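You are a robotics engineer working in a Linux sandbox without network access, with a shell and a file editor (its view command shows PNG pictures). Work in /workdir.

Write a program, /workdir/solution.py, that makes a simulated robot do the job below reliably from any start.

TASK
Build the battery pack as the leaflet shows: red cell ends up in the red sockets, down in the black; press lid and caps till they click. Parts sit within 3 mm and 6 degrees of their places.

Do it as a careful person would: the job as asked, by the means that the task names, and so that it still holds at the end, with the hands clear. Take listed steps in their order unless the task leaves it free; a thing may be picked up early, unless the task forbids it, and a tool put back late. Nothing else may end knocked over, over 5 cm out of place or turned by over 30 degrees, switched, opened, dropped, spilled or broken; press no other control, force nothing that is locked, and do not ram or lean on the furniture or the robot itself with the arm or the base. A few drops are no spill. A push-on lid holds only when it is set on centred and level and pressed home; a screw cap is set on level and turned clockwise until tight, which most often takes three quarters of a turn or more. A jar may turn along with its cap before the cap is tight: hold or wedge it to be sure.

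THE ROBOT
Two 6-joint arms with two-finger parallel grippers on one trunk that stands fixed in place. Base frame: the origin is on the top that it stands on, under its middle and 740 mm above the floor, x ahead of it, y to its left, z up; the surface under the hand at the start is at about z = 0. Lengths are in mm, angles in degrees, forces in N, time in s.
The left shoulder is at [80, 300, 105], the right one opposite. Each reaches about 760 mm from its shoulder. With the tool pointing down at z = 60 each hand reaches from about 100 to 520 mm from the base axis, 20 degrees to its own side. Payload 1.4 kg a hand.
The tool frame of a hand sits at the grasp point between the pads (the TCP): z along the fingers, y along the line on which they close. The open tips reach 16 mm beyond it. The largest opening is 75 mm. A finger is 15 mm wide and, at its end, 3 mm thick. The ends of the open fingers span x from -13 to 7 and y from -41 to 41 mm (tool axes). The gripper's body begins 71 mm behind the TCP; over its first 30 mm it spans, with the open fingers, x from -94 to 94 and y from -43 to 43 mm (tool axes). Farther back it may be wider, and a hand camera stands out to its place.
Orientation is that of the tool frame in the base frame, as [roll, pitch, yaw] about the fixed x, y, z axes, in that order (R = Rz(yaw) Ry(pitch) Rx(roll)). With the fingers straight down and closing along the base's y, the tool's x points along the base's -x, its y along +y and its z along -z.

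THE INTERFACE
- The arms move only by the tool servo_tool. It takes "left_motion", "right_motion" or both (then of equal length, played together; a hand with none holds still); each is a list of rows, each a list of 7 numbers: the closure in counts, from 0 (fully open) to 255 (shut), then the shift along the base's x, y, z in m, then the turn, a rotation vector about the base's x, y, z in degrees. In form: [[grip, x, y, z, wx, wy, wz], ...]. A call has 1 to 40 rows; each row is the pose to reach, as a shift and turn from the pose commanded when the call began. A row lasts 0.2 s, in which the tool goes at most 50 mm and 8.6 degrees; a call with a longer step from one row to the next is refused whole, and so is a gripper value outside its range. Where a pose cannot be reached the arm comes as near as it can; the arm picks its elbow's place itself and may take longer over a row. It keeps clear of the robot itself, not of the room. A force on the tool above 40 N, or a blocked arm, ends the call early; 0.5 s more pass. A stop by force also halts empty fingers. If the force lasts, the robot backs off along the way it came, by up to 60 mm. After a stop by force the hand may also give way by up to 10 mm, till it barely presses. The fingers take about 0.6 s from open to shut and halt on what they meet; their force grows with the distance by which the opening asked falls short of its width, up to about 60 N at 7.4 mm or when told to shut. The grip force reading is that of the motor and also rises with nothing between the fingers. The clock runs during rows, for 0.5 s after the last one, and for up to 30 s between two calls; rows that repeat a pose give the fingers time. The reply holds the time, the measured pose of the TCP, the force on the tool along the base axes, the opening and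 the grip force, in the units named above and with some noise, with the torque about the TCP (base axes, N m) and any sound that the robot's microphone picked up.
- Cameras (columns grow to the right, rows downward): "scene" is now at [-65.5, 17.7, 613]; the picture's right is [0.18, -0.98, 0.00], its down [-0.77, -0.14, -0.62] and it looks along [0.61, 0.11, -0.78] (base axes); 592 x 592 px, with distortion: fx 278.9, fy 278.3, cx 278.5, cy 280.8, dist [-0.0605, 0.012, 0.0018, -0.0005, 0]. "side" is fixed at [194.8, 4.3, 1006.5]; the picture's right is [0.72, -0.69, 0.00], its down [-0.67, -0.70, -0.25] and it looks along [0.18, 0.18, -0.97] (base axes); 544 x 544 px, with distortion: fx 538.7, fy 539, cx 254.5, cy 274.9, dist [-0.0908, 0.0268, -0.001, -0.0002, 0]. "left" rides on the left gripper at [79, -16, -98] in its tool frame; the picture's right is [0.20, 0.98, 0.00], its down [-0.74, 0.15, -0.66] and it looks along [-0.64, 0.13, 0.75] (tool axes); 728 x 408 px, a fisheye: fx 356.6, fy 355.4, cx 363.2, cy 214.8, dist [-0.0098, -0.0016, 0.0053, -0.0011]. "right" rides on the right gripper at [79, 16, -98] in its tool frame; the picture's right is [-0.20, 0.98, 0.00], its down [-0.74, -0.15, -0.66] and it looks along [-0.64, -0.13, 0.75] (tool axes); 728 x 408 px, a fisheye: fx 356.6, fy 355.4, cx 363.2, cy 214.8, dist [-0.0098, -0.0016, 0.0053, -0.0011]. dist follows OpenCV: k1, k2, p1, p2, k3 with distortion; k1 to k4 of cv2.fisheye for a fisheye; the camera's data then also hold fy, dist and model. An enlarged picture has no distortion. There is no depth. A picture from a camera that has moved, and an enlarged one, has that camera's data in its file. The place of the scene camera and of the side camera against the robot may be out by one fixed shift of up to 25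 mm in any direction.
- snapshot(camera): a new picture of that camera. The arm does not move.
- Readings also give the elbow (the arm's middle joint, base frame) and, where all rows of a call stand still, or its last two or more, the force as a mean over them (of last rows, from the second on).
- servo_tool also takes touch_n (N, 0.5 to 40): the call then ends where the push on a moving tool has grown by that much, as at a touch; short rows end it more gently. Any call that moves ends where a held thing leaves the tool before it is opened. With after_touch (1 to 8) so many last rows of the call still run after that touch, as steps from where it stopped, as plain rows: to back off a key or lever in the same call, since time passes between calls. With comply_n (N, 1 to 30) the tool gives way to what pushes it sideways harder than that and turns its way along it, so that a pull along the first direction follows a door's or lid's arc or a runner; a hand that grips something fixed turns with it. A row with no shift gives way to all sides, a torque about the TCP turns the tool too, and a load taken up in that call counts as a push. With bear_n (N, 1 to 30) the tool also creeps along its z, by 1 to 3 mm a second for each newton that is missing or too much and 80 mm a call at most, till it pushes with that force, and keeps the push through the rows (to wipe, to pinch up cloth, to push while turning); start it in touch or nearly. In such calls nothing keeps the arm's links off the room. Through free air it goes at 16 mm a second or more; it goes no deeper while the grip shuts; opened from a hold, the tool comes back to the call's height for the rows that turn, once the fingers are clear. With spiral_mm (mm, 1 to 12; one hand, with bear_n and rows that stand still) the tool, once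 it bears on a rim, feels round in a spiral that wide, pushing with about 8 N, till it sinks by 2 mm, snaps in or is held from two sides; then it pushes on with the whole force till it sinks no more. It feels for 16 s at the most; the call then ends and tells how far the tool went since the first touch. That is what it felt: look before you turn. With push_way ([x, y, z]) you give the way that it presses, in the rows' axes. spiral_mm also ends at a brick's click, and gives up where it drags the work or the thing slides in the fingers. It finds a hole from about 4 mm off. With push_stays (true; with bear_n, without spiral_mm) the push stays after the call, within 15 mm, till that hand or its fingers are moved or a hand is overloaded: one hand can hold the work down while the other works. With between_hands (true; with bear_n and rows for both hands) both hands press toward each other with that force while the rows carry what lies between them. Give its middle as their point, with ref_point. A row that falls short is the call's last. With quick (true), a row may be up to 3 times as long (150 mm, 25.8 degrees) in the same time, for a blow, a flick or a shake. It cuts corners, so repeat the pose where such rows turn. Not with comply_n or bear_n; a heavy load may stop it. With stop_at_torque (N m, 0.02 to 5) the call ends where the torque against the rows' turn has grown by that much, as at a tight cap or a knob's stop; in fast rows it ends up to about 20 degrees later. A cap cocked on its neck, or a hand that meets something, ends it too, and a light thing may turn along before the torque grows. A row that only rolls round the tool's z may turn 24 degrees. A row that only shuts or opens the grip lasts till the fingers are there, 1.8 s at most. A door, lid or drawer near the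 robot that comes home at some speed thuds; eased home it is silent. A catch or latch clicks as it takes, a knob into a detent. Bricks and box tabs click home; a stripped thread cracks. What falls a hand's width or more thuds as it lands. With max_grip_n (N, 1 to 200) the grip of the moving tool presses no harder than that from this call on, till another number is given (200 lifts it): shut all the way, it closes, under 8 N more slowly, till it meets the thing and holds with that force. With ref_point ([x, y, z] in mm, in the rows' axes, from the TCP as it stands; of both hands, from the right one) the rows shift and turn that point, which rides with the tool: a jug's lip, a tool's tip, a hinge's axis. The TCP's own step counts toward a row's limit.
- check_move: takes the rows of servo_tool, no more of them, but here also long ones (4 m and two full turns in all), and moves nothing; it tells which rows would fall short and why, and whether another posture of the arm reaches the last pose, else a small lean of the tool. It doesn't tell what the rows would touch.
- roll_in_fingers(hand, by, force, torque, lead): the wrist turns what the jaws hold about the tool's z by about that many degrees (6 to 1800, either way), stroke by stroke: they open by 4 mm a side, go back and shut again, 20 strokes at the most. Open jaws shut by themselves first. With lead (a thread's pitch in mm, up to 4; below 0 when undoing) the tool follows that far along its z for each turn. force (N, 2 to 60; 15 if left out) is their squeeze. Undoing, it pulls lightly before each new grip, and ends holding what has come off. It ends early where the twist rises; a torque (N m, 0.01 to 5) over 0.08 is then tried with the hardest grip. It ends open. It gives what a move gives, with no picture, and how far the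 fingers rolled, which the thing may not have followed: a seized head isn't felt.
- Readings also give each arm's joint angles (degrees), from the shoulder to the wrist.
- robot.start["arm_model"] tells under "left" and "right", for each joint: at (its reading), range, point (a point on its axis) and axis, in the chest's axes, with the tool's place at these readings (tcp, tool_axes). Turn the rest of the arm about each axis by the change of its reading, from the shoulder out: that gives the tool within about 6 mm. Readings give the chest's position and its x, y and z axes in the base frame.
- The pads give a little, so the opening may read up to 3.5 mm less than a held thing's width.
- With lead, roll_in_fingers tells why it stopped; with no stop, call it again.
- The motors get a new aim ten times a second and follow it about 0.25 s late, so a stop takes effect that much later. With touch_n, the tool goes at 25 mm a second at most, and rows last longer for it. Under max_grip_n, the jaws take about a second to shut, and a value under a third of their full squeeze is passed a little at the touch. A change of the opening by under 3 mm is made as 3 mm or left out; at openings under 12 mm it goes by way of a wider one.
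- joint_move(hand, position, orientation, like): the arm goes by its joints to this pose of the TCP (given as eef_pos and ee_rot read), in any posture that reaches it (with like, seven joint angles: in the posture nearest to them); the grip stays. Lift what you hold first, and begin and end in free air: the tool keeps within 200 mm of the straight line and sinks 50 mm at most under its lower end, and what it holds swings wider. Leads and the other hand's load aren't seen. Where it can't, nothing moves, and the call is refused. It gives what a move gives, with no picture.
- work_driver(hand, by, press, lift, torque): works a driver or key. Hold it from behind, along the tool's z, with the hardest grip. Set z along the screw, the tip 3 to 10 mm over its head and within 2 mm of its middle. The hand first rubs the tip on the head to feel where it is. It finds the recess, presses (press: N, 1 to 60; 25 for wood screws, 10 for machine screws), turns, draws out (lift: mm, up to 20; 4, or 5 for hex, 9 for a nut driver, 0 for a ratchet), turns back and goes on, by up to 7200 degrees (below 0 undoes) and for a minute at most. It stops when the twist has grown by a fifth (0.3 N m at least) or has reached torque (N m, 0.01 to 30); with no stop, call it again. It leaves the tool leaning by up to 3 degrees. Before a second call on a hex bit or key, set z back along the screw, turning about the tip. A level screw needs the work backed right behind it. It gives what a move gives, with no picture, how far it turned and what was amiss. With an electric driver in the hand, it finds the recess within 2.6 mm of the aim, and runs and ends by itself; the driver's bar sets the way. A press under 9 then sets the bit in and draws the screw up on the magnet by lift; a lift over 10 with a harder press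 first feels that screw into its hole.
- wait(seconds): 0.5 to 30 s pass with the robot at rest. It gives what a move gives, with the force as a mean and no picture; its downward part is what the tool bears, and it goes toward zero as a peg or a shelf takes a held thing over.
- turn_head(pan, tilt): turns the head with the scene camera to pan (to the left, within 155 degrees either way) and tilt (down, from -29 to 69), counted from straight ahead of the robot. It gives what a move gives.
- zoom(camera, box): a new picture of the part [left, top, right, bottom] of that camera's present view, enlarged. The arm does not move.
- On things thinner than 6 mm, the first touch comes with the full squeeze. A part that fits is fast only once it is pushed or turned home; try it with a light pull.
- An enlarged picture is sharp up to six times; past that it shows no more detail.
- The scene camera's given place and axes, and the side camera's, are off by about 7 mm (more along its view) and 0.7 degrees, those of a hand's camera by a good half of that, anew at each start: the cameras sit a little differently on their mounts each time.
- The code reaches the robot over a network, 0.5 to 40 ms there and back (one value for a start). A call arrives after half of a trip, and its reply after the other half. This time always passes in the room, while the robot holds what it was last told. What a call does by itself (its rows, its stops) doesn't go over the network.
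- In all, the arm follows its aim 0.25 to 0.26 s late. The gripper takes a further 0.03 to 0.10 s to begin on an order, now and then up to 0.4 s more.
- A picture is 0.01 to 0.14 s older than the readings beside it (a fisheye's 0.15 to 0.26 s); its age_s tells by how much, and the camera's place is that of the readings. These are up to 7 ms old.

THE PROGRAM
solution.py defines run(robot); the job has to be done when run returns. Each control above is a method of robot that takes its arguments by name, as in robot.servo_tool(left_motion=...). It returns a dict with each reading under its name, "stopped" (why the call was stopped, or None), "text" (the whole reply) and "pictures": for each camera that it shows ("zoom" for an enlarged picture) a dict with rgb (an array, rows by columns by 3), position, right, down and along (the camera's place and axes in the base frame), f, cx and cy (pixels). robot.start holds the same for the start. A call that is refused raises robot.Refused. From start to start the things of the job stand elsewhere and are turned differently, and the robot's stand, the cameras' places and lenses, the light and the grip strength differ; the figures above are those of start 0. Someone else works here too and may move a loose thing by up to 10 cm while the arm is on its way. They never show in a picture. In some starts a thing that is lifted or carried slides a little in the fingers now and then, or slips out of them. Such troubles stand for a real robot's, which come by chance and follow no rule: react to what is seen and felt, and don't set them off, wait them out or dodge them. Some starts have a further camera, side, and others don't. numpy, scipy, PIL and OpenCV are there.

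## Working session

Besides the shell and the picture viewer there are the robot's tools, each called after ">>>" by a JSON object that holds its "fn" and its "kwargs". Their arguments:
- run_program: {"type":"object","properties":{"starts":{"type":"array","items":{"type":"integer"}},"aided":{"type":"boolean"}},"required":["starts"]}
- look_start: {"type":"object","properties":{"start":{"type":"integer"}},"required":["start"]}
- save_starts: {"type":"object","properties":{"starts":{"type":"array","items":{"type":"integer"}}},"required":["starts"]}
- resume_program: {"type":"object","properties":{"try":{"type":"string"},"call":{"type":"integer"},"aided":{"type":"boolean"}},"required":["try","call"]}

Start 0 reads:
clock: 0.0
left_eef_pos: [398.3, 297.8, 129.3]
left_ee_rot: [-179.8, 0.1, -179.9]
left_ft_force: [-0.2, -0.1, 0.7]
left_ft_torque: [0.0, 0.02, 0.0]
left_grip_width: 75.0
left_grip_force: 0.0
left_joint angles: [0.2, 24.8, 0.0, 73.3, 81.8, 89.8, 0.4]
left_elbow: [190.9, 299.0, 344.7]
right_eef_pos: [389.0, -219.3, 131.1]
right_ee_rot: [179.8, 0.2, -179.9]
right_ft_force: [0.3, 0.4, -0.7]
right_ft_torque: [0.03, -0.01, 0.01]
right_grip_width: 75.0
right_grip_force: 0.0
right_joint angles: [12.1, 24.5, 0.0, 73.3, 81.9, 89.8, 12.0]
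right_elbow: [187.0, -273.1, 345.1]
chest position: [0.1, 0.0, 105.0]
chest axes: [[1.0, 0.0, 0.0], [0.0, 1.0, 0.0], [0.0, 0.0, 1.0]]
head pan, tilt: [10.6, 51.6]
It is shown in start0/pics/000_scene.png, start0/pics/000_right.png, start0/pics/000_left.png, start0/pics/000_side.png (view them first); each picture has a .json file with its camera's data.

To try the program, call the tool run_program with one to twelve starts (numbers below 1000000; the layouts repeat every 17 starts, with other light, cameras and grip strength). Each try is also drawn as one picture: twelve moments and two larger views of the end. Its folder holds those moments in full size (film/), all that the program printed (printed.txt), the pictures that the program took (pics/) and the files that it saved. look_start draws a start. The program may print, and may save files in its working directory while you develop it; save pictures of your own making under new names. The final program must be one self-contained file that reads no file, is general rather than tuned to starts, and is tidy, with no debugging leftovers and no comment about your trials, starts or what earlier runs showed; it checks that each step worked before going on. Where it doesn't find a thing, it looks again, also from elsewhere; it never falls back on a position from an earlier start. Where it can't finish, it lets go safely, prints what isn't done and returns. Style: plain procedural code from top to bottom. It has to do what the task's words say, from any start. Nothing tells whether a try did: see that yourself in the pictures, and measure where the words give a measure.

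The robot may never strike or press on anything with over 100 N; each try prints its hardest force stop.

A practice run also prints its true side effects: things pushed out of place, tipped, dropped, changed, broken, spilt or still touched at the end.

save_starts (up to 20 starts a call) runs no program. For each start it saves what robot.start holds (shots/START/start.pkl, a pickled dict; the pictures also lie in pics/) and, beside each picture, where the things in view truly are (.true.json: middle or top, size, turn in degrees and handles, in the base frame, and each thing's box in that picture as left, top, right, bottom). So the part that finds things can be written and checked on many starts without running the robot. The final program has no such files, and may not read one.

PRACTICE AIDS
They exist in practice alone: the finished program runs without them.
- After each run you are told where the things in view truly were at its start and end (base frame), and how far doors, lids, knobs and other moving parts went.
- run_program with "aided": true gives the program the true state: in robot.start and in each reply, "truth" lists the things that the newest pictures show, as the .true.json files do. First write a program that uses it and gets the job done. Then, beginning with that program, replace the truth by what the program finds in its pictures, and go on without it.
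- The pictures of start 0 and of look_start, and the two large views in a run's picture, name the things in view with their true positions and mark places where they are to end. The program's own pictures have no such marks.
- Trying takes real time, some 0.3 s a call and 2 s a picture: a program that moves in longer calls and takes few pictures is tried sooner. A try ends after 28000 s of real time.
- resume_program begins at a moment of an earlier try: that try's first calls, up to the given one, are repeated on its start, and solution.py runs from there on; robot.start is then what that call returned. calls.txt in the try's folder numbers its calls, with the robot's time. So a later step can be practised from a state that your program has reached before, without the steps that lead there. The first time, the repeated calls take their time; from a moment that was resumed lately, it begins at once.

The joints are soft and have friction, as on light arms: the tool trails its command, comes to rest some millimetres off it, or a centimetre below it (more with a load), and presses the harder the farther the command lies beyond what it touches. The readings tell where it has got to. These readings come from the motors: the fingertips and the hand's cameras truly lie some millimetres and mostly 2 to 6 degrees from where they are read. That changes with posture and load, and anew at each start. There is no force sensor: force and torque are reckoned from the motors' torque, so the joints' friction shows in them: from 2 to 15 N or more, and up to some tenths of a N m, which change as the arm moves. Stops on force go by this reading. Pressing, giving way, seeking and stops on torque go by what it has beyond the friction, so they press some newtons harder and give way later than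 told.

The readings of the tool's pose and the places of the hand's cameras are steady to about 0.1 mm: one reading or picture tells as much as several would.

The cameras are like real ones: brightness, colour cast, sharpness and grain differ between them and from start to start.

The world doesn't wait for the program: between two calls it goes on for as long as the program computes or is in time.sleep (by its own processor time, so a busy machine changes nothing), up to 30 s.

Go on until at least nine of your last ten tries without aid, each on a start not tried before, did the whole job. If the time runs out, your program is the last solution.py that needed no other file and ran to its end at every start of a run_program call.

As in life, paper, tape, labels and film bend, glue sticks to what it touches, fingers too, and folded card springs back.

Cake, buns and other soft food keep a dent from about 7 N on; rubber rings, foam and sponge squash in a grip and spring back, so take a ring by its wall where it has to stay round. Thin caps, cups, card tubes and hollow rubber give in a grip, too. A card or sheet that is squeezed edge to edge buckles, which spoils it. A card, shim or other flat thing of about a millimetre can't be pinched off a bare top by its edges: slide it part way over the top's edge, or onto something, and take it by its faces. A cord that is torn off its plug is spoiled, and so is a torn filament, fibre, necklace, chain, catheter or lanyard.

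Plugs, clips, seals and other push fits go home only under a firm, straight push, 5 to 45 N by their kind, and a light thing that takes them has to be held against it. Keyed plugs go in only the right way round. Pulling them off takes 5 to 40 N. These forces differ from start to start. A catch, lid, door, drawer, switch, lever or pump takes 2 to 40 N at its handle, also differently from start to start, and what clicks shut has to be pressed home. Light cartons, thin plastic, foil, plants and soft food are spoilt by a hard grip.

```bash
cd /workdir; ls -laR . | head -50; cat start0/pics/*.json; nproc; free -g; python3 -c "import cv2, scipy, numpy, sys; print(cv2.__version__, scipy.__version__, numpy.__version__, sys.version)"
```

```text
.:
total 16
drwxr-xr-x  4 agent agent 4096 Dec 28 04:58 .
drwxr-xr-x 22 root  root  4096 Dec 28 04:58 ..
drwxr-xr-x  2 agent agent 4096 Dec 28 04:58 pics
drwxr-xr-x  3 agent agent 4096 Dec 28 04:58 start0

./pics:
total 8
drwxr-xr-x 2 agent agent 4096 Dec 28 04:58 .
drwxr-xr-x 4 agent agent 4096 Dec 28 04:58 ..

./start0:
total 12
drwxr-xr-x 3 agent agent 4096 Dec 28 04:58 .
drwxr-xr-x 4 agent agent 4096 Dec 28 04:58 ..
drwxr-xr-x 2 agent agent 4096 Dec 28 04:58 pics

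./start0/pics:
total 1640
drwxr-xr-x 2 agent agent   4096 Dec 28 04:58 .
drwxr-xr-x 3 agent agent   4096 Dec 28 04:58 ..
-rw-r--r-- 1 agent agent    272 Jan  1  1970 000_left.json
-rw-r--r-- 1 agent agent 380781 Jan  1  1970 000_left.png
-rw-r--r-- 1 agent agent    274 Jan  1  1970 000_right.json
-rw-r--r-- 1 agent agent 346464 Jan  1  1970 000_right.png
-rw-r--r-- 1 agent agent    271 Jan  1  1970 000_scene.json
-rw-r--r-- 1 agent agent 467028 Jan  1  1970 000_scene.png
-rw-r--r-- 1 agent agent    272 Jan  1  1970 000_side.json
-rw-r--r-- 1 agent agent 453236 Jan  1  1970 000_side.png
{"position": [319.2, 281.1, 225.9], "right": [-0.205, 0.9788, -0.0032], "down": [0.7376, 0.1567, 0.6568], "along": [0.6433, 0.1323, -0.754], "f": 356.6, "cx": 363.2, "cy": 214.8, "fy": 355.4, "dist": [-0.0098, -0.0016, 0.0053, -0.0011], "model": "fisheye", "age_s": 0.217}{"position": [310.1, -203.8, 228.5], "right": [0.2005, 0.9797, 0.005], "down": [0.7369, -0.1541, 0.6582], "along": [0.6456, -0.1283, -0.7528], "f": 356.6, "cx": 363.2, "cy": 214.8, "fy": 355.4, "dist": [-0.0098, -0.0016, 0.0053, -0.0011], "model": "fisheye", "age_s": 0.242}{"position": [-65.5, 17.7, 613.0], "right": [0.184, -0.9829, 0.0], "down": [-0.7702, -0.1442, -0.6213], "along": [0.6106, 0.1143, -0.7836], "f": 278.9, "cx": 278.5, "cy": 280.8, "fy": 278.3, "dist": [-0.0605, 0.012, 0.0018, -0.0005, 0], "model": "radial", "age_s": 0.027}{"position": [194.8, 4.3, 1006.5], "right": [0.7201, -0.6939, 0.0], "down": [-0.6714, -0.6968, -0.2525], "along": [0.1752, 0.1818, -0.9676], "f": 538.7, "cx": 254.5, "cy": 274.9, "fy": 539.0, "dist": [-0.0908, 0.0268, -0.001, -0.0002, 0], "model": "radial", "age_s": 0.09}2
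               total        used        free      shared  buff/cache   available
Mem:               3           0           3           0           0           3
Swap:              0           0           0
4.12.0 1.16.1 2.3.5 3.13.15 (main, Aug  5 2026, 12:25:43) [GCC 15.3.0]
```

View /workdir/start0/pics/000_scene.png

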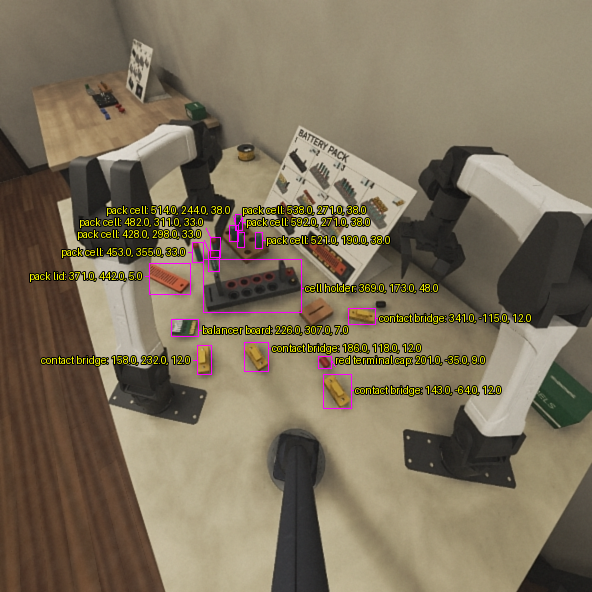

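View /workdir/start0/pics/000_right.png

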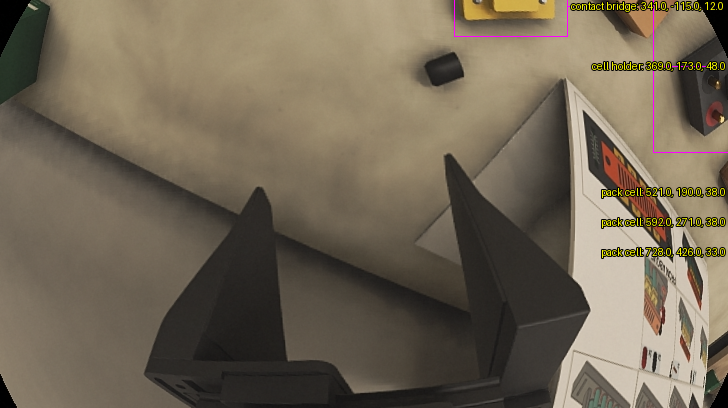

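View /workdir/start0/pics/000_left.png

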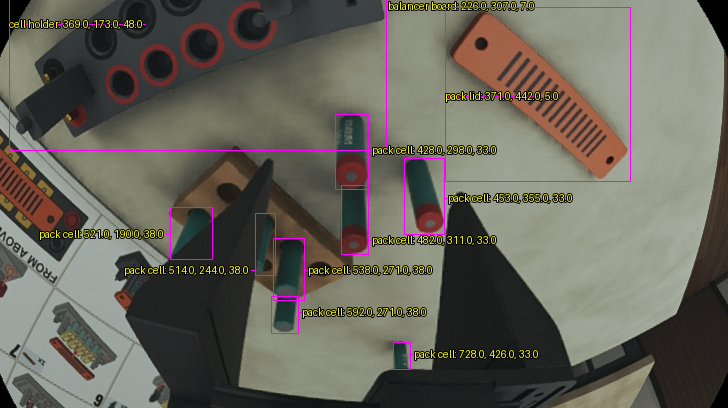

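View /workdir/start0/pics/000_side.png

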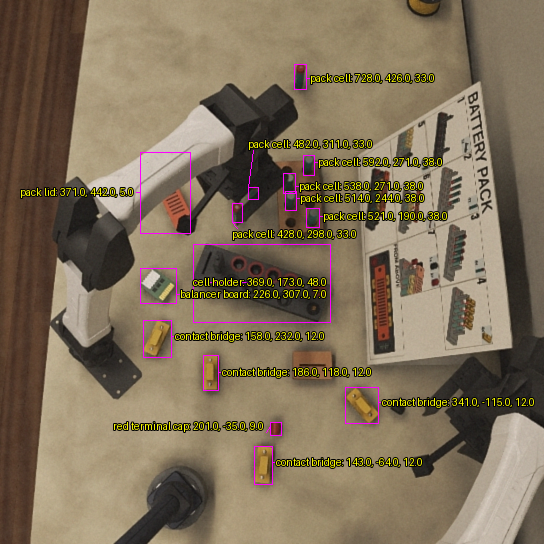

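>>> {"fn": "save_starts", "kwargs": {"starts": [0,1,2,3,4,5,6,7,8,9,10,11,12,13,14,15,16]}}

```text
shots/0: start.pkl, pics/000_scene.true.json, pics/000_right.true.json, pics/000_left.true.json, pics/000_side.true.json
shots/1: start.pkl, pics/000_scene.true.json, pics/000_right.true.json, pics/000_left.true.json, pics/000_side.true.json
shots/2: start.pkl, pics/000_scene.true.json, pics/000_right.true.json, pics/000_left.true.json, pics/000_side.true.json
shots/3: start.pkl, pics/000_scene.true.json, pics/000_right.true.json, pics/000_left.true.json, pics/000_side.true.json
shots/4: start.pkl, pics/000_scene.true.json, pics/000_right.true.json, pics/000_left.true.json, pics/000_side.true.json
shots/5: start.pkl, pics/000_scene.true.json, pics/000_right.true.json, pics/000_left.true.json, pics/000_side.true.json
shots/6: start.pkl, pics/000_scene.true.json, pics/000_right.true.json, pics/000_left.true.json, pics/000_side.true.json
shots/7: start.pkl, pics/000_scene.true.json, pics/000_right.true.json, pics/000_left.true.json, pics/000_side.true.json
shots/8: start.pkl, pics/000_scene.true.json, pics/000_right.true.json, pics/000_left.true.json, pics/000_side.true.json
shots/9: start.pkl, pics/000_scene.true.json, pics/000_right.true.json, pics/000_left.true.json, pics/000_side.true.json
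shots/10: start.pkl, pics/000_scene.true.json, pics/000_right.true.json, pics/000_left.true.json, pics/000_side.true.json
shots/11: start.pkl, pics/000_scene.true.json, pics/000_right.true.json, pics/000_left.true.json, pics/000_side.true.json
shots/12: start.pkl, pics/000_scene.true.json, pics/000_right.true.json, pics/000_left.true.json, pics/000_side.true.json
shots/13: start.pkl, pics/000_scene.true.json, pics/000_right.true.json, pics/000_left.true.json, pics/000_side.true.json
shots/14: start.pkl, pics/000_scene.true.json, pics/000_right.true.json, pics/000_left.true.json, pics/000_side.true.json
shots/15: start.pkl, pics/000_scene.true.json, pics/000_right.true.json, pics/000_left.true.json, pics/000_side.true.json
shots/16: start.pkl, pics/000_scene.true.json, pics/000_right.true.json, pics/000_left.true.json, pics/000_side.true.json
```

```bash
cd /workdir; ls shots/0 shots/0/pics; cat shots/0/pics/000_side.true.json; echo; python3 -c "
import pickle
d=pickle.load(open('shots/0/start.pkl','rb'))
for k,v in d.items():
    if k=='pictures':
        for c,p in v.items():
            print(c,{a:(b if a!='rgb' else b.shape) for a,b in p.items()})
    else: print(k,repr(v))
"
```

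```text
shots/0:
pics
start.pkl

shots/0/pics:
000_left.json
000_left.png
000_left.true.json
000_right.json
000_right.png
000_right.true.json
000_scene.json
000_scene.png
000_scene.true.json
000_side.json
000_side.png
000_side.true.json
{"time_s": 0.0, "things": [{"name": "cell holder", "centre": [369.0, 173.0, 48.0], "size": [248.0, 72.0, 96.0], "yaw": 117.0, "tilt": 0, "foot_top_z": [0.0, 96.0], "box": [193, 244, 330, 322]}, {"name": "pack cell", "centre": [728.0, 426.0, 33.0], "size": [18.0, 18.0, 65.0], "yaw": -130.0, "tilt": 0, "foot_top_z": [0.0, 65.0], "box": [294, 64, 306, 89]}, {"name": "pack cell", "centre": [453.0, 355.0, 33.0], "size": [18.0, 18.0, 65.0], "yaw": 53.0, "tilt": 0, "foot_top_z": [0.0, 65.0]}, {"name": "pack cell", "centre": [428.0, 298.0, 33.0], "size": [18.0, 18.0, 65.0], "yaw": -42.0, "tilt": 0, "foot_top_z": [0.0, 65.0], "box": [232, 203, 242, 222]}, {"name": "pack cell", "centre": [482.0, 311.0, 33.0], "size": [18.0, 18.0, 65.0], "yaw": 83.0, "tilt": 0, "foot_top_z": [0.0, 65.0], "box": [248, 187, 258, 199]}, {"name": "pack cell", "centre": [592.0, 271.0, 38.0], "size": [18.0, 18.0, 65.0], "yaw": -131.0, "tilt": 180, "foot_top_z": [5.0, 70.0], "box": [303, 155, 314, 175]}, {"name": "pack cell", "centre": [538.0, 271.0, 38.0], "size": [18.0, 18.0, 65.0], "yaw": -131.0, "tilt": 180, "foot_top_z": [5.0, 70.0], "box": [283, 173, 295, 193]}, {"name": "pack cell", "centre": [514.0, 244.0, 38.0], "size": [18.0, 18.0, 65.0], "yaw": -131.0, "tilt": 180, "foot_top_z": [5.0, 70.0], "box": [285, 191, 296, 210]}, {"name": "pack cell", "centre": [521.0, 190.0, 38.0], "size": [18.0, 18.0, 65.0], "yaw": -131.0, "tilt": 180, "foot_top_z": [5.0, 70.0], "box": [306, 208, 319, 227]}, {"name": "contact bridge", "centre": [341.0, -115.0, 12.0], "size": [26.0, 62.0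, 23.0], "yaw": -4.0, "tilt": 0, "foot_top_z": [0.0, 23.0], "box": [345, 387, 378, 423]}, {"name": "contact bridge", "centre": [158.0, 232.0, 12.0], "size": [26.0, 62.0, 23.0], "yaw": 112.0, "tilt": 0, "foot_top_z": [0.0, 23.0], "box": [143, 320, 171, 357]}, {"name": "contact bridge", "centre": [186.0, 118.0, 12.0], "size": [26.0, 62.0, 23.0], "yaw": -44.0, "tilt": 0, "foot_top_z": [0.0, 23.0], "box": [203, 355, 218, 390]}, {"name": "contact bridge", "centre": [143.0, -64.0, 12.0], "size": [26.0, 62.0, 23.0], "yaw": 130.0, "tilt": 0, "foot_top_z": [0.0, 23.0], "box": [254, 446, 272, 484]}, {"name": "balancer board", "centre": [226.0, 307.0, 7.0], "size": [14.0, 44.0, 56.0], "yaw": 99.0, "tilt": 90, "foot_top_z": [0.0, 14.0], "box": [140, 268, 176, 303]}, {"name": "pack lid", "centre": [371.0, 442.0, 5.0], "size": [186.0, 40.0, 10.0], "yaw": 72.0, "tilt": 0, "foot_top_z": [0.0, 10.0], "box": [140, 152, 190, 233]}, {"name": "red terminal cap", "centre": [201.0, -35.0, 9.0], "size": [18.0, 18.0, 22.0], "yaw": -48.0, "tilt": 89, "foot_top_z": [0.0, 18.0], "box": [270, 422, 281, 435]}]}
stopped None
text 'clock: 0.0\nleft_eef_pos: [398.3, 297.8, 129.3]\nleft_ee_rot: [-179.8, 0.1, -179.9]\nleft_ft_force: [-0.2, -0.1, 0.7]\nleft_ft_torque: [0.0, 0.02, 0.0]\nleft_grip_width: 75.0\nleft_grip_force: 0.0\nleft_joint angles: [0.2, 24.8, 0.0, 73.3, 81.8, 89.8, 0.4]\nleft_elbow: [190.9, 299.0, 344.7]\nright_eef_pos: [389.0, -219.3, 131.1]\nright_ee_rot: [179.8, 0.2, -179.9]\nright_ft_force: [0.3, 0.4, -0.7]\nright_ft_torque: [0.03, -0.01, 0.01]\nright_grip_width: 75.0\nright_grip_force: 0.0\nright_joint angles: [12.1, 24.5, 0.0, 73.3, 81.9, 89.8, 12.0]\nright_elbow: [187.0, -273.1, 345.1]\nchest position: [0.1, 0.0, 105.0]\nchest axes: [[1.0, 0.0, 0.0], [0.0, 1.0, 0.0], [0.0, 0.0, 1.0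]]\nhead pan, tilt: [10.6, 51.6]'
clock 0.0
left_eef_pos [398.3, 297.8, 129.3]
left_ee_rot [-179.8, 0.1, -179.9]
left_ft_force [-0.2, -0.1, 0.7]
left_ft_torque [0.0, 0.02, 0.0]
left_grip_width 75.0
left_grip_force 0.0
left_joint angles [0.2, 24.8, 0.0, 73.3, 81.8, 89.8, 0.4]
left_elbow [190.9, 299.0, 344.7]
right_eef_pos [389.0, -219.3, 131.1]
right_ee_rot [179.8, 0.2, -179.9]
right_ft_force [0.3, 0.4, -0.7]
right_ft_torque [0.03, -0.01, 0.01]
right_grip_width 75.0
right_grip_force 0.0
right_joint angles [12.1, 24.5, 0.0, 73.3, 81.9, 89.8, 12.0]
right_elbow [187.0, -273.1, 345.1]
chest position [0.1, 0.0, 105.0]
chest axes [[1.0, 0.0, 0.0], [0.0, 1.0, 0.0], [0.0, 0.0, 1.0]]
head pan, tilt [10.6, 51.6]
scene {'position': array([-65.5,  17.7, 613. ]), 'right': array([ 0.184 , -0.9829,  0.    ]), 'down': array([-0.7702, -0.1442, -0.6213]), 'along': array([ 0.6106,  0.1143, -0.7836]), 'f': 278.9, 'cx': 278.5, 'cy': 280.8, 'fy': 278.3, 'dist': array([-0.0605,  0.012 ,  0.0018, -0.0005,  0.    ]), 'model': 'radial', 'age_s': 0.027, 'rgb': (592, 592, 3)}
right {'position': array([ 310.1, -203.8,  228.5]), 'right': array([0.2005, 0.9797, 0.005 ]), 'down': array([ 0.7369, -0.1541,  0.6582]), 'along': array([ 0.6456, -0.1283, -0.7528]), 'f': 356.6, 'cx': 363.2, 'cy': 214.8, 'fy': 355.4, 'dist': array([-0.0098, -0.0016,  0.0053, -0.0011]), 'model': 'fisheye', 'age_s': 0.242, 'rgb': (408, 728, 3)}
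left {'position': array([319.2, 281.1, 225.9]), 'right': array([-0.205 ,  0.9788, -0.0032]), 'down': array([0.7376, 0.1567, 0.6568]), 'along': array([ 0.6433,  0.1323, -0.754 ]), 'f': 356.6, 'cx': 363.2, 'cy': 214.8, 'fy': 355.4, 'dist': array([-0.0098, -0.0016,  0.0053, -0.0011]), 'model': 'fisheye', 'age_s': 0.217, 'rgb': (408, 728, 3)}
side {'position': array([ 194.8,    4.3, 1006.5]), 'right': array([ 0.7201, -0.6939,  0.    ]), 'down': array([-0.6714, -0.6968, -0.2525]), 'along': array([ 0.1752,  0.1818, -0.9676]), 'f': 538.7, 'cx': 254.5, 'cy': 274.9, 'fy': 539.0, 'dist': array([-0.0908,  0.0268, -0.001 , -0.0002,  0.    ]), 'model': 'radial', 'age_s': 0.09, 'rgb': (544, 544, 3)}
arm_model {'left': {'at': [0.24, 24.81, 0.0, 73.28, 81.83, 89.83, 0.36], 'range': [[-148.0, 173.0], [-88.0, 118.0], [0.0, 0.0], [2.0, 175.0], [-88.0, 88.0], [2.0, 178.0], [-118.0, 118.0]], 'point': [[60.0, 300.0, -40.9], [80.0, 299.9, 0.0], [80.0, 299.9, 0.0], [190.8, 299.4, 239.7], [441.8, 298.4, 264.6], [481.4, 298.2, 190.7], [441.9, 298.3, 155.3]], 'axis': [[0.0, 0.0, -1.0], [0.0042, 1.0, 0.0], [0.0, 0.0, 0.0], [0.0042, 1.0, 0.0], [0.0042, 1.0, 0.0], [1.0, -0.0042, 0.0015], [-0.0015, 0.003, 1.0]], 'slides': [False, False, False, False, False, False, False], 'tcp': [398.1, 297.8, 24.3], 'tool_axes': [[-1.0, -0.0021, -0.0015], [-0.0021, 1.0, -0.003], [0.0015, -0.003, -1.0]]}, 'right': {'at': [12.11, 24.52, 0.0, 73.3, 81.92, 89.82, 11.97], 'range': [[-148.0, 173.0], [-88.0, 118.0], [0.0, 0.0], [2.0, 175.0], [-88.0, 88.0], [2.0, 178.0], [-118.0, 118.0]], 'point': [[60.0, -300.0, -40.9], [79.5, -295.8, 0.0], [79.5, -295.8, 0.0], [186.7, -272.8, 240.2], [432.0, -220.2, 266.3], [470.9, -211.8, 192.5], [432.4, -220.0, 157.0]], 'axis': [[0.0, 0.0, 1.0], [-0.2098, 0.9778, 0.0], [0.0, 0.0, 0.0], [-0.2098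, 0.9778, 0.0], [-0.2098, 0.9778, 0.0], [-0.9777, -0.2098, -0.0045], [0.0038, 0.0041, -1.0]], 'slides': [False, False, False, False, False, False, False], 'tcp': [388.9, -219.5, 25.9], 'tool_axes': [[-1.0, -0.0024, -0.0038], [-0.0025, 1.0, 0.0041], [0.0038, 0.0041, -1.0]]}}
```

```bash
cd /workdir; cat > truthlib.py <<'E'
import json,glob,pickle
def truth(s):
    out=[]
    for f in sorted(glob.glob(f'/workdir/shots/{s}/pics/*.true.json')):
        for t in json.load(open(f))['things']:
            if not any(o['name']==t['name'] and o['centre']==t['centre'] for o in out): out.append(t)
    return sorted(out,key=lambda t:t['name'])
def start(s): return pickle.load(open(f'/workdir/shots/{s}/start.pkl','rb'))
E
python3 -c "
from truthlib import *
for s in range(17):
    d=start(s)
    print('==',s,d['left_eef_pos'],d['right_eef_pos'],d['head pan, tilt'],d['pictures']['scene']['position'],d['pictures']['side']['position'], d['chest position'])
    for t in truth(s): print('  ',t['name'],t['centre'],t['size'],t['yaw'],t['tilt'],{k:v for k,v in t.items() if k not in ('name','centre','size','yaw','tilt','box','foot_top_z')})
" | sed 's/\.0//g'
```

```text
== 0 [398.3, 297.8, 129.3] [389, -219.3, 131.1] [10.6, 51.6] [-65.5  17.7 613. ] [ 194.8    4.3 1006.5] [0.1, 0, 105]
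   balancer board [226, 307, 7] [14, 44, 56] 99 90 {}
   cell holder [369, 173, 48] [248, 72, 96] 117 0 {}
   contact bridge [341, -115, 12] [26, 62, 23] -4 0 {}
   contact bridge [158, 232, 12] [26, 62, 23] 112 0 {}
   contact bridge [186, 118, 12] [26, 62, 23] -44 0 {}
   contact bridge [143, -64, 12] [26, 62, 23] 130 0 {}
   pack cell [728, 426, 33] [18, 18, 65] -130 0 {}
   pack cell [453, 355, 33] [18, 18, 65] 53 0 {}
   pack cell [428, 298, 33] [18, 18, 65] -42 0 {}
   pack cell [482, 311, 33] [18, 18, 65] 83 0 {}
   pack cell [592, 271, 38] [18, 18, 65] -131 180 {}
   pack cell [538, 271, 38] [18, 18, 65] -131 180 {}
   pack cell [514, 244, 38] [18, 18, 65] -131 180 {}
   pack cell [521, 190, 38] [18, 18, 65] -131 180 {}
   pack lid [371, 442, 5] [186, 40, 10] 72 0 {}
   red terminal cap [201, -35, 9] [18, 18, 22] -48 89 {}
== 1 [398.7, 298, 131.2] [397.2, -297.9, 130.8] [-1.2, 55.4] [-69.6  -1.8 606.8] [  58.4   82.5 1021.3] [-0, 0.1, 105]
   balancer board [287, -381, 7] [14, 44, 56] 10 90 {}
   cell holder [372, 58, 48] [248, 72, 96] -30 0 {}
   contact bridge [320, -130, 12] [26, 62, 23] 83 0 {}
   contact bridge [569, -258, 12] [26, 62, 23] 72 0 {}
   contact bridge [180, -180, 12] [26, 62, 23] 143 0 {}
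   contact bridge [586, -357, 12] [26, 62, 23] 148 0 {}
   pack cell [216, 44, 33] [18, 18, 65] -14 0 {}
   pack cell [524, 312, 33] [18, 18, 65] 179 0 {}
   pack cell [253, 267, 33] [18, 18, 65] 33 0 {}
   pack cell [202, 235, 33] [18, 18, 65] 160 0 {}
   pack cell [398, 324, 38] [18, 18, 65] -90 180 {}
   pack cell [358, 288, 38] [18, 18, 65] -90 180 {}
   pack cell [358, 252, 38] [18, 18, 65] -90 180 {}
   pack cell [398, 216, 38] [18, 18, 65] -90 180 {}
   pack lid [113, 54, 5] [186, 40, 10] -97 0 {}
   red terminal cap [391, -340, 9] [18, 18, 22] 97 89 {}
== 2 [397, 298.4, 131.7] [388.2, -219.6, 130.8] [8.4, 53.7] [-67.9  13.6 609.5] [ 303.1  420.9 1093.4] [-0, 0.1, 104.9]
   balancer board [494, 165, 7] [14, 44, 56] -52 90 {}
   cell holder [357, 261, 48] [248, 72, 96] 41 0 {}
   contact bridge [614, 212, 12] [26, 62, 23] -65 0 {}
   contact bridge [383, 162, 12] [26, 62, 23] -38 0 {}
   contact bridge [316, -134, 12] [26, 62, 23] 95 0 {}
   contact bridge [208, 102, 12] [26, 62, 23] 22 0 {}
   pack cell [687, 512, 33] [18, 18, 65] -96 0 {}
   pack cell [511, 342, 33] [18, 18, 65] -5 0 {}
   pack cell [421, 450, 33] [18, 18, 65] 39 0 {}
   pack cell [341, 445, 33] [18, 18, 65] 5 0 {}
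   pack cell [763, 368, 38] [18, 18, 65] -137 180 {}
   pack cell [709, 372, 38] [18, 18, 65] -137 180 {}
   pack cell [683, 348, 38] [18, 18, 65] -137 180 {}
   pack cell [684, 294, 38] [18, 18, 65] -137 180 {}
   pack lid [231, 336, 5] [186, 40, 10] 32 0 {}
   red terminal cap [249, -61, 9] [18, 18, 22] 76 89 {}
== 3 [186.2, 527.9, 131.1] [307.1, -298, 130.7] [16.8, 59.5] [-79.6  24.3 600.5] [  11.9  456.8 1395.7] [-0.1, -0.1, 105]
   balancer board [446, 84, 7] [14, 44, 56] -95 90 {}
   cell holder [385, 186, 48] [248, 72, 96] -136 0 {}
   contact bridge [253, -45, 12] [26, 62, 23] 132 0 {}
   contact bridge [118, 85, 12] [26, 62, 23] -126 0 {}
   contact bridge [290, -170, 12] [26, 62, 23] -139 0 {}
   contact bridge [129, -129, 12] [26, 62, 23] -100 0 {}
   pack cell [405, 324, 33] [18, 18, 65] -53 0 {}
   pack cell [620, 501, 33] [18, 18, 65] 8 0 {}
   pack cell [512, 113, 33] [18, 18, 65] 64 0 {}
   pack cell [523, 449, 33] [18, 18, 65] -93 0 {}
   pack cell [672, 330, 38] [18, 18, 65] -165 180 {}
   pack cell [626, 359, 38] [18, 18, 65] -165 180 {}
   pack cell [592, 349, 38] [18, 18, 65] -165 180 {}
   pack cell [567, 301, 38] [18, 18, 65] -165 180 {}
   pack lid [271, 213, 5] [186, 40, 10] 40 0 {}
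   red terminal cap [270, 353, 9] [18, 18, 22] -148 89 {}
== 4 [158.5, 540, 133.4] [397.5, -298.2, 131.5] [25, 53.7] [-75.6  39.3 609.6] [  18.1  -84.1 1023.5] [-0.1, -0, 104.9]
   balancer board [227, 138, 9] [14, 44, 56] 70 95 {}
   cell holder [410, 221, 48] [248, 72, 96] 89 0 {}
   contact bridge [240, -143, 12] [26, 62, 23] -155 0 {}
   contact bridge [309, 141, 12] [26, 62, 23] -42 0 {}
   contact bridge [524, 127, 12] [26, 62, 23] 151 0 {}
   contact bridge [212, 32, 12] [26, 62, 23] -37 0 {}
   pack cell [512, 356, 33] [18, 18, 65] 83 0 {}
   pack cell [197, 575, 33] [18, 18, 65] 67 0 {}
   pack cell [403, 593, 33] [18, 18, 65] 1 0 {}
   pack cell [294, 533, 33] [18, 18, 65] 109 0 {}
   pack cell [367, 514, 38] [18, 18, 65] -84 180 {}
   pack cell [331, 474, 38] [18, 18, 65] -84 180 {}
   pack cell [335, 438, 38] [18, 18, 65] -84 180 {}
   pack cell [379, 406, 38] [18, 18, 65] -84 180 {}
   pack lid [197, 255, 5] [186, 40, 10] -70 0 {}
   red terminal cap [518, 37, 9] [18, 18, 22] 116 89 {}
== 5 [158.4, 539.4, 124.5] [387.6, -219.4, 131.6] [12.4, 60.5] [-79.5  17.7 599.2] [ 117.5  468.2 1012.4] [0.3, 0, 105.1]
   balancer board [68, 78, 7] [14, 44, 56] -98 90 {}
   cell holder [428, 239, 48] [248, 72, 96] 36 0 {}
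   contact bridge [135, 176, 12] [26, 62, 23] -108 0 {}
   contact bridge [299, 452, 12] [26, 62, 23] 125 0 {}
   contact bridge [269, -105, 12] [26, 62, 23] -119 0 {}
   contact bridge [227, 191, 12] [26, 62, 23] -125 0 {}
   pack cell [516, 444, 33] [18, 18, 65] -62 0 {}
   pack cell [425, 374, 33] [18, 18, 65] 90 0 {}
   pack cell [572, 497, 33] [18, 18, 65] 22 0 {}
   pack cell [624, 321, 33] [18, 18, 65] 173 0 {}
   pack cell [652, 443, 38] [18, 18, 65] -135 180 {}
   pack cell [598, 445, 38] [18, 18, 65] -135 180 {}
   pack cell [573, 420, 38] [18, 18, 65] -135 180 {}
   pack cell [576, 366, 38] [18, 18, 65] -135 180 {}
   pack lid [190, 340, 5] [186, 40, 10] -47 0 {}
   red terminal cap [198, -85, 9] [18, 18, 22] 167 89 {}
== 6 [387.4, 220, 132.3] [397.9, -298, 130.8] [1.3, 55.5] [-69.7   2.  606.6] [ 575.6 -170.3  988.5] [-0, -0.1, 105.1]
   balancer board [370, -122, 7] [14, 44, 56] -58 90 {}
   cell holder [356, 30, 48] [248, 72, 96] 6 0 {}
   contact bridge [417, 197, 12] [26, 62, 23] 61 0 {}
   contact bridge [643, 114, 12] [26, 62, 23] 176 0 {}
   contact bridge [691, 184, 12] [26, 62, 23] -91 0 {}
   contact bridge [685, -45, 12] [26, 62, 23] -36 0 {}
   pack cell [96, -146, 33] [18, 18, 65] -139 0 {}
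   pack cell [366, 129, 33] [18, 18, 65] -123 0 {}
   pack cell [128, 25, 33] [18, 18, 65] -127 0 {}
   pack cell [54, -69, 33] [18, 18, 65] 107 0 {}
   pack cell [69, 145, 38] [18, 18, 65] 4 180 {}
   pack cell [107, 107, 38] [18, 18, 65] 4 180 {}
   pack cell [143, 109, 38] [18, 18, 65] 4 180 {}
   pack cell [177, 151, 38] [18, 18, 65] 4 180 {}
   pack lid [380, -62, 5] [186, 40, 10] 0 0 {}
   red terminal cap [625, 11, 9] [18, 18, 22] 23 89 {}
== 7 [158.6, 540, 136.2] [306.9, -298, 130.8] [22.8, 58.3] [-80.8  33.4 602.3] [ 324.6  481.9 1104.6] [0.1, -0.1, 105]
   balancer board [283, 234, 7] [14, 44, 56] -66 90 {}
   cell holder [450, 174, 48] [248, 72, 96] -79 0 {}
   contact bridge [170, 175, 12] [26, 62, 23] -113 0 {}
   contact bridge [305, -85, 12] [26, 62, 23] 147 0 {}
   contact bridge [215, 55, 12] [26, 62, 23] 90 0 {}
   contact bridge [250, 295, 12] [26, 62, 23] -41 0 {}
   pack cell [492, 468, 33] [18, 18, 65] 141 0 {}
   pack cell [729, 259, 33] [18, 18, 65] 74 0 {}
   pack cell [569, 539, 33] [18, 18, 65] 0 0 {}
   pack cell [671, 250, 33] [18, 18, 65] -40 0 {}
   pack cell [615, 359, 38] [18, 18, 65] -157 180 {}
   pack cell [566, 381, 38] [18, 18, 65] -157 180 {}
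   pack cell [533, 367, 38] [18, 18, 65] -157 180 {}
   pack cell [516, 316, 38] [18, 18, 65] -157 180 {}
   pack lid [339, 385, 5] [186, 40, 10] 101 0 {}
   red terminal cap [94, 16, 9] [18, 18, 22] 79 89 {}
== 8 [398.5, 297.5, 132.9] [388.7, -219.8, 130.9] [8.6, 62.5] [-81.9  11.9 596.3] [ 427.1  383.2 1126. ] [0.2, 0, 105.2]
   balancer board [410, 66, 7] [14, 44, 56] -164 90 {}
   cell holder [377, 221, 48] [248, 72, 96] -142 0 {}
   contact bridge [244, 111, 12] [26, 62, 23] -154 0 {}
   contact bridge [2, -113, 12] [26, 62, 23] -155 0 {}
   contact bridge [352, -223, 12] [26, 62, 23] -79 0 {}
   contact bridge [270, -100, 12] [26, 62, 23] 43 0 {}
   pack cell [562, 189, 33] [18, 18, 65] 59 0 {}
   pack cell [654, 480, 33] [18, 18, 65] -162 0 {}
   pack cell [569, 507, 33] [18, 18, 65] -79 0 {}
   pack cell [481, 204, 33] [18, 18, 65] 81 0 {}
   pack cell [587, 404, 38] [18, 18, 65] -132 180 {}
   pack cell [533, 403, 38] [18, 18, 65] -132 180 {}
   pack cell [509, 377, 38] [18, 18, 65] -132 180 {}
   pack cell [515, 323, 38] [18, 18, 65] -132 180 {}
   pack lid [205, 305, 5] [186, 40, 10] 49 0 {}
   red terminal cap [477, 136, 9] [18, 18, 22] -162 89 {}
== 9 [299.6, 242.6, 138.8] [158.1, -540.1, 130.9] [-24.2, 54.6] [-76.4 -37.6 608. ] [ 216.2 -413.8 1121.7] [-0, -0.1, 105]
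   balancer board [274, -308, 7] [14, 44, 56] -31 90 {}
   cell holder [366, -242, 48] [248, 72, 96] -45 0 {}
   contact bridge [644, -387, 12] [26, 62, 23] 83 0 {}
   contact bridge [484, -392, 12] [26, 62, 23] 160 0 {}
   contact bridge [429, -115, 12] [26, 62, 23] -47 0 {}
   contact bridge [571, -622, 12] [26, 62, 23] 4 0 {}
   pack cell [173, -337, 33] [18, 18, 65] -179 0 {}
   pack cell [114, -172, 33] [18, 18, 65] 146 0 {}
   pack cell [126, 33, 33] [18, 18, 65] 89 0 {}
   pack cell [365, -96, 33] [18, 18, 65] -77 0 {}
   pack cell [283, 66, 38] [18, 18, 65] -65 180 {}
   pack cell [262, 17, 38] [18, 18, 65] -65 180 {}
   pack cell [278, -16, 38] [18, 18, 65] -65 180 {}
   pack cell [329, -31, 38] [18, 18, 65] -65 180 {}
   pack lid [293, -489, 5] [186, 40, 10] -162 0 {}
   red terminal cap [687, -493, 9] [18, 18, 22] 82 89 {}
== 10 [398.9, 298.2, 123.4] [398.1, -297.6, 130.6] [-1.1, 63.1] [-82.   -1.5 595.5] [  66.6 -239.9 1036.7] [-0.2, -0.1, 104.9]
   balancer board [345, -235, 7] [14, 44, 56] -26 90 {}
   cell holder [409, 51, 48] [248, 72, 96] 135 0 {}
   contact bridge [374, -331, 12] [26, 62, 23] 131 0 {}
   contact bridge [225, -150, 12] [26, 62, 23] -172 0 {}
   contact bridge [400, -438, 12] [26, 62, 23] 141 0 {}
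   contact bridge [335, -118, 12] [26, 62, 23] 127 0 {}
   pack cell [262, 285, 33] [18, 18, 65] -26 0 {}
   pack cell [252, 360, 33] [18, 18, 65] -7 0 {}
   pack cell [313, 409, 33] [18, 18, 65] 113 0 {}
   pack cell [486, 242, 33] [18, 18, 65] 57 0 {}
   pack cell [398, 324, 38] [18, 18, 65] -90 180 {}
   pack cell [358, 288, 38] [18, 18, 65] -90 180 {}
   pack cell [358, 252, 38] [18, 18, 65] -90 180 {}
   pack cell [398, 216, 38] [18, 18, 65] -90 180 {}
   pack lid [154, 41, 5] [186, 40, 10] -109 0 {}
   red terminal cap [255, 44, 9] [18, 18, 22] 91 89 {}
== 11 [389.5, 219.4, 131.2] [157.9, -539.3, 131.2] [-26.4, 50.4] [-72.4 -43.5 615. ] [ 283.6 -663.  1052.6] [0.1, -0.1, 105.1]
   balancer board [638, -376, 7] [14, 44, 56] -65 90 {}
   cell holder [387, -267, 48] [248, 72, 96] -46 0 {}
   contact bridge [560, -631, 12] [26, 62, 23] -166 0 {}
   contact bridge [517, -391, 12] [26, 62, 23] 103 0 {}
   contact bridge [452, -481, 12] [26, 62, 23] -159 0 {}
   contact bridge [704, -480, 12] [26, 62, 23] -88 0 {}
   pack cell [192, -382, 33] [18, 18, 65] -9 0 {}
   pack cell [466, -226, 33] [18, 18, 65] 140 0 {}
   pack cell [178, -204, 33] [18, 18, 65] -1 0 {}
   pack cell [264, 13, 33] [18, 18, 65] -69 0 {}
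   pack cell [185, 8, 38] [18, 18, 65] -55 180 {}
   pack cell [173, -45, 38] [18, 18, 65] -55 180 {}
   pack cell [194, -74, 38] [18, 18, 65] -55 180 {}
   pack cell [248, -80, 38] [18, 18, 65] -55 180 {}
   pack lid [261, -320, 5] [186, 40, 10] -45 0 {}
   red terminal cap [480, -164, 9] [18, 18, 22] 36 89 {}
== 12 [305.6, 297.9, 147] [397.3, -298.2, 131.7] [3.5, 53.4] [-66.8   5.7 610. ] [ 386.2 -140.7 1016.5] [0, 0.1, 104.8]
   balancer board [689, 183, 7] [14, 44, 56] -14 90 {}
   cell holder [380, 38, 48] [248, 72, 96] 0 0 {}
   contact bridge [762, 102, 12] [26, 62, 23] -45 0 {}
   contact bridge [628, -45, 12] [26, 62, 23] -161 0 {}
   contact bridge [442, 153, 12] [26, 62, 23] -48 0 {}
   contact bridge [500, -177, 12] [26, 62, 23] -64 0 {}
   pack cell [300, -147, 33] [18, 18, 65] -124 0 {}
   pack cell [171, -49, 33] [18, 18, 65] -156 0 {}
   pack cell [382, 192, 33] [18, 18, 65] 84 0 {}
   pack cell [312, -92, 33] [18, 18, 65] -180 0 {}
   pack cell [85, 98, 38] [18, 18, 65] 23 180 {}
   pack cell [134, 75, 38] [18, 18, 65] 23 180 {}
   pack cell [167, 89, 38] [18, 18, 65] 23 180 {}
   pack cell [184, 140, 38] [18, 18, 65] 23 180 {}
   pack lid [443, -70, 5] [186, 40, 10] -7 0 {}
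   red terminal cap [625, 67, 9] [18, 18, 22] 162 89 {}
== 13 [386.8, 219.8, 132.3] [397.9, -298.2, 130.9] [-20.4, 50.4] [-68.3 -34.1 615.1] [ 498.4  -88.  1095.6] [-0, -0.1, 105]
   balancer board [435, -116, 7] [14, 44, 56] 57 90 {}
   cell holder [361, -234, 48] [248, 72, 96] -44 0 {}
   contact bridge [530, -225, 12] [26, 62, 23] 90 0 {}
   contact bridge [437, -478, 12] [26, 62, 23] -77 0 {}
   contact bridge [710, -332, 12] [26, 62, 23] 173 0 {}
   contact bridge [635, -624, 12] [26, 62, 23] -40 0 {}
   pack cell [254, -111, 33] [18, 18, 65] 8 0 {}
   pack cell [267, -254, 33] [18, 18, 65] 74 0 {}
   pack cell [165, -95, 33] [18, 18, 65] 10 0 {}
   pack cell [217, -56, 33] [18, 18, 65] -3 0 {}
   pack cell [250, 54, 38] [18, 18, 65] -41 180 {}
   pack cell [251, 0, 38] [18, 18, 65] -41 180 {}
   pack cell [278, -23, 38] [18, 18, 65] -41 180 {}
   pack cell [331, -17, 38] [18, 18, 65] -41 180 {}
   pack lid [243, -365, 5] [186, 40, 10] -76 0 {}
   red terminal cap [657, -539, 9] [18, 18, 22] 21 89 {}
== 14 [399.4, 297.8, 116] [307.2, -297.9, 130.6] [15.4, 53.4] [-69.9  24.9 610. ] [ 139.   433.2 1378.4] [0.1, -0.1, 105.3]
   balancer board [390, 27, 7] [14, 44, 56] -73 90 {}
   cell holder [388, 194, 48] [248, 72, 96] -137 0 {}
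   contact bridge [230, -9, 12] [26, 62, 23] -3 0 {}
   contact bridge [326, -112, 12] [26, 62, 23] -81 0 {}
   contact bridge [143, 169, 12] [26, 62, 23] -135 0 {}
   contact bridge [109, -83, 12] [26, 62, 23] 10 0 {}
   pack cell [515, 171, 33] [18, 18, 65] -2 0 {}
   pack cell [544, 442, 33] [18, 18, 65] -26 0 {}
   pack cell [452, 91, 33] [18, 18, 65] -167 0 {}
   pack cell [464, 459, 33] [18, 18, 65] -179 0 {}
   pack cell [694, 356, 38] [18, 18, 65] -122 180 {}
   pack cell [641, 346, 38] [18, 18, 65] -122 180 {}
   pack cell [622, 315, 38] [18, 18, 65] -122 180 {}
   pack cell [637, 264, 38] [18, 18, 65] -122 180 {}
   pack lid [251, 406, 5] [186, 40, 10] 30 0 {}
   red terminal cap [415, 114, 9] [18, 18, 22] -84 89 {}
== 15 [158.2, 539.8, 134] [299.8, -241.9, 130.5] [22.3, 57.6] [-79.5  33.1 603.4] [ 148.7  414.8 1075.2] [0.1, -0, 105]
   balancer board [418, 161, 7] [14, 44, 56] 38 90 {}
   cell holder [279, 345, 48] [248, 72, 96] 146 0 {}
   contact bridge [155, 235, 12] [26, 62, 23] 10 0 {}
   contact bridge [168, -52, 12] [26, 62, 23] 108 0 {}
   contact bridge [351, 95, 12] [26, 62, 23] 20 0 {}
   contact bridge [131, 31, 12] [26, 62, 23] -95 0 {}
   pack cell [417, 384, 33] [18, 18, 65] 179 0 {}
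   pack cell [495, 500, 33] [18, 18, 65] -35 0 {}
   pack cell [452, 283, 33] [18, 18, 65] 150 0 {}
   pack cell [247, 194, 33] [18, 18, 65] -176 0 {}
   pack cell [626, 431, 38] [18, 18, 65] -141 180 {}
   pack cell [573, 440, 38] [18, 18, 65] -141 180 {}
   pack cell [545, 417, 38] [18, 18, 65] -141 180 {}
   pack cell [542, 363, 38] [18, 18, 65] -141 180 {}
   pack lid [354, 559, 5] [186, 40, 10] -147 0 {}
   red terminal cap [360, 203, 9] [18, 18, 22] -118 89 {}
== 16 [158.6, 539.3, 131.7] [387.6, -219.5, 130.8] [14.8, 61] [-81.2  20.8 598.4] [ 320.9  115.8 1130.4] [0, -0, 105]
   balancer board [524, 262, 7] [14, 44, 56] 44 90 {}
   cell holder [354, 244, 48] [248, 72, 96] -129 0 {}
   contact bridge [105, -90, 12] [26, 62, 23] -117 0 {}
   contact bridge [432, 53, 12] [26, 62, 23] 51 0 {}
   contact bridge [484, 139, 12] [26, 62, 23] -51 0 {}
   contact bridge [246, 39, 12] [26, 62, 23] -55 0 {}
   pack cell [668, 263, 33] [18, 18, 65] 137 0 {}
   pack cell [492, 401, 33] [18, 18, 65] 54 0 {}
   pack cell [514, 567, 33] [18, 18, 65] -37 0 {}
   pack cell [487, 330, 33] [18, 18, 65] 86 0 {}
   pack cell [630, 423, 38] [18, 18, 65] -139 180 {}
   pack cell [577, 429, 38] [18, 18, 65] -139 180 {}
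   pack cell [550, 406, 38] [18, 18, 65] -139 180 {}
   pack cell [549, 352, 38] [18, 18, 65] -139 180 {}
   pack lid [337, 423, 5] [186, 40, 10] -151 0 {}
   red terminal cap [193, 58, 9] [18, 18, 22] -28 89 {}
```

```bash
cd /workdir; cat > solution.py <<'E'
def run(robot):
    r=robot.zoom(camera="side",box=[350,80,530,380])
    r=robot.zoom(camera="side",box=[370,90,500,220])
    r=robot.zoom(camera="side",box=[355,240,460,360])
    r=robot.zoom(camera="scene",box=[260,120,425,290])
    r=robot.zoom(camera="side",box=[190,230,335,335])
    r=robot.zoom(camera="scene",box=[195,240,315,330])
    r=robot.zoom(camera="side",box=[130,260,230,400])
    r=robot.zoom(camera="side",box=[250,330,420,490])
    r=robot.zoom(camera="left",box=[0,0,400,170])
    print(r['text'])
    print({k:(v if k!='rgb' else v.shape) for k,v in r['pictures']['zoom'].items()})
    print([a for a in dir(robot)])
E
```

```text
(no output)
```

>>> {"fn": "run_program", "kwargs": {"starts": [0], "aided": true}}

```text
start 0: the program ran to its end; ended at 0 s after 9 calls; force stops 0; side effects: none; picture: runs/002_start0/film.png
truly, at the start (base frame, mm): cell holder middle [369.0, 173.0, 48.0], turned 117.0 degrees; pack cell middle [728.0, 426.0, 33.0], turned -130.0 degrees; pack cell middle [453.0, 355.0, 33.0], turned 53.0 degrees; pack cell middle [428.0, 298.0, 33.0], turned -42.0 degrees; pack cell middle [482.0, 311.0, 33.0], turned 83.0 degrees; pack cell middle [592.0, 271.0, 38.0], turned -131.0 degrees; pack cell middle [538.0, 271.0, 38.0], turned -131.0 degrees; pack cell middle [514.0, 244.0, 38.0], turned -131.0 degrees; pack cell middle [521.0, 190.0, 38.0], turned -131.0 degrees; contact bridge middle [341.0, -115.0, 12.0], turned -4.0 degrees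; contact bridge middle [158.0, 232.0, 12.0], turned 112.0 degrees; contact bridge middle [186.0, 118.0, 12.0], turned -44.0 degrees; contact bridge middle [143.0, -64.0, 12.0], turned 130.0 degrees; balancer board middle [226.0, 307.0, 7.0], turned 99.0 degrees; pack lid middle [371.0, 442.0, 5.0], turned 72.0 degrees; red terminal cap middle [201.0, -35.0, 9.0], turned -48.0 degrees
truly, at the end (base frame, mm): cell holder middle [369.0, 173.0, 48.0], turned 117.0 degrees; pack cell middle [728.0, 426.0, 33.0], turned -130.0 degrees; pack cell middle [453.0, 355.0, 33.0], turned 53.0 degrees; pack cell middle [428.0, 298.0, 33.0], turned -42.0 degrees; pack cell middle [482.0, 311.0, 33.0], turned 83.0 degrees; pack cell middle [592.0, 271.0, 38.0], turned -131.0 degrees; pack cell middle [538.0, 271.0, 38.0], turned -131.0 degrees; pack cell middle [514.0, 244.0, 38.0], turned -131.0 degrees; pack cell middle [521.0, 190.0, 38.0], turned -131.0 degrees; contact bridge middle [341.0, -115.0, 12.0], turned -4.0 degrees; contact bridge middle [158.0, 232.0, 12.0], turned 112.0 degrees; contact bridge middle [186.0, 118.0, 12.0], turned -44.0 degrees; contact bridge middle [143.0, -64.0, 12.0], turned 130.0 degrees; balancer board middle [226.0, 307.0, 7.0], turned 99.0 degrees; pack lid middle [371.0, 442.0, 5.0], turned 72.0 degrees; red terminal cap middle [201.0, -35.0, 9.0], turned -48.0 degrees
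0.90 times; it has an f, cx and cy of its own
{'position': array([319.2, 281. , 225.9]), 'right': array([-0.2047,  0.9788, -0.0033]), 'down': array([0.7376, 0.1565, 0.6568]), 'along': array([ 0.6434,  0.132 , -0.754 ]), 'f': 321.7, 'cx': 689.7, 'cy': 689.7, 'age_s': 0.213, 'rgb': (728, 728, 3)}
['Refused', '__class__', '__delattr__', '__dict__', '__dir__', '__doc__', '__eq__', '__firstlineno__', '__format__', '__ge__', '__getattr__', '__getattribute__', '__getstate__', '__gt__', '__hash__', '__init__', '__init_subclass__', '__le__', '__lt__', '__module__', '__ne__', '__new__', '__reduce__', '__reduce_ex__', '__repr__', '__setattr__', '__sizeof__', '__static_attributes__', '__str__', '__subclasshook__', '__weakref__', '_answer', '_n', 'start']
```

```bash
cd /workdir; ls -R runs/002_start0; cat runs/002_start0/calls.txt; python3 -c "
from PIL import Image
import glob
for f in sorted(glob.glob('runs/002_start0/pics/*.png')): print(f,Image.open(f).size)"
```

```text
runs/002_start0:
calls.txt
film
film.png
pics
printed.txt
solution.py

runs/002_start0/film:
00_0s.png
01_0s.png
02_0s.png
03_0s.png
04_0s.png
05_0s.png
06_0s.png
07_0s.png
08_0s.png
09_0s.png
10_0s.png
11_0s.png

runs/002_start0/pics:
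000_left.json
000_left.png
000_right.json
000_right.png
000_scene.json
000_scene.png
000_side.json
000_side.png
001_zoom.json
001_zoom.png
002_zoom.json
002_zoom.png
003_zoom.json
003_zoom.png
004_zoom.json
004_zoom.png
005_zoom.json
005_zoom.png
006_zoom.json
006_zoom.png
007_zoom.json
007_zoom.png
008_zoom.json
008_zoom.png
009_zoom.json
009_zoom.png
1 0.1 s zoom
2 0.1 s zoom
3 0.1 s zoom
4 0.1 s zoom
5 0.2 s zoom
6 0.2 s zoom
7 0.3 s zoom
8 0.3 s zoom
9 0.3 s zoom
runs/002_start0/pics/000_left.png (728, 408)
runs/002_start0/pics/000_right.png (728, 408)
runs/002_start0/pics/000_scene.png (592, 592)
runs/002_start0/pics/000_side.png (544, 544)
runs/002_start0/pics/001_zoom.png (544, 544)
runs/002_start0/pics/002_zoom.png (544, 544)
runs/002_start0/pics/003_zoom.png (544, 544)
runs/002_start0/pics/004_zoom.png (592, 592)
runs/002_start0/pics/005_zoom.png (544, 544)
runs/002_start0/pics/006_zoom.png (592, 592)
runs/002_start0/pics/007_zoom.png (544, 544)
runs/002_start0/pics/008_zoom.png (544, 544)
runs/002_start0/pics/009_zoom.png (728, 728)
```

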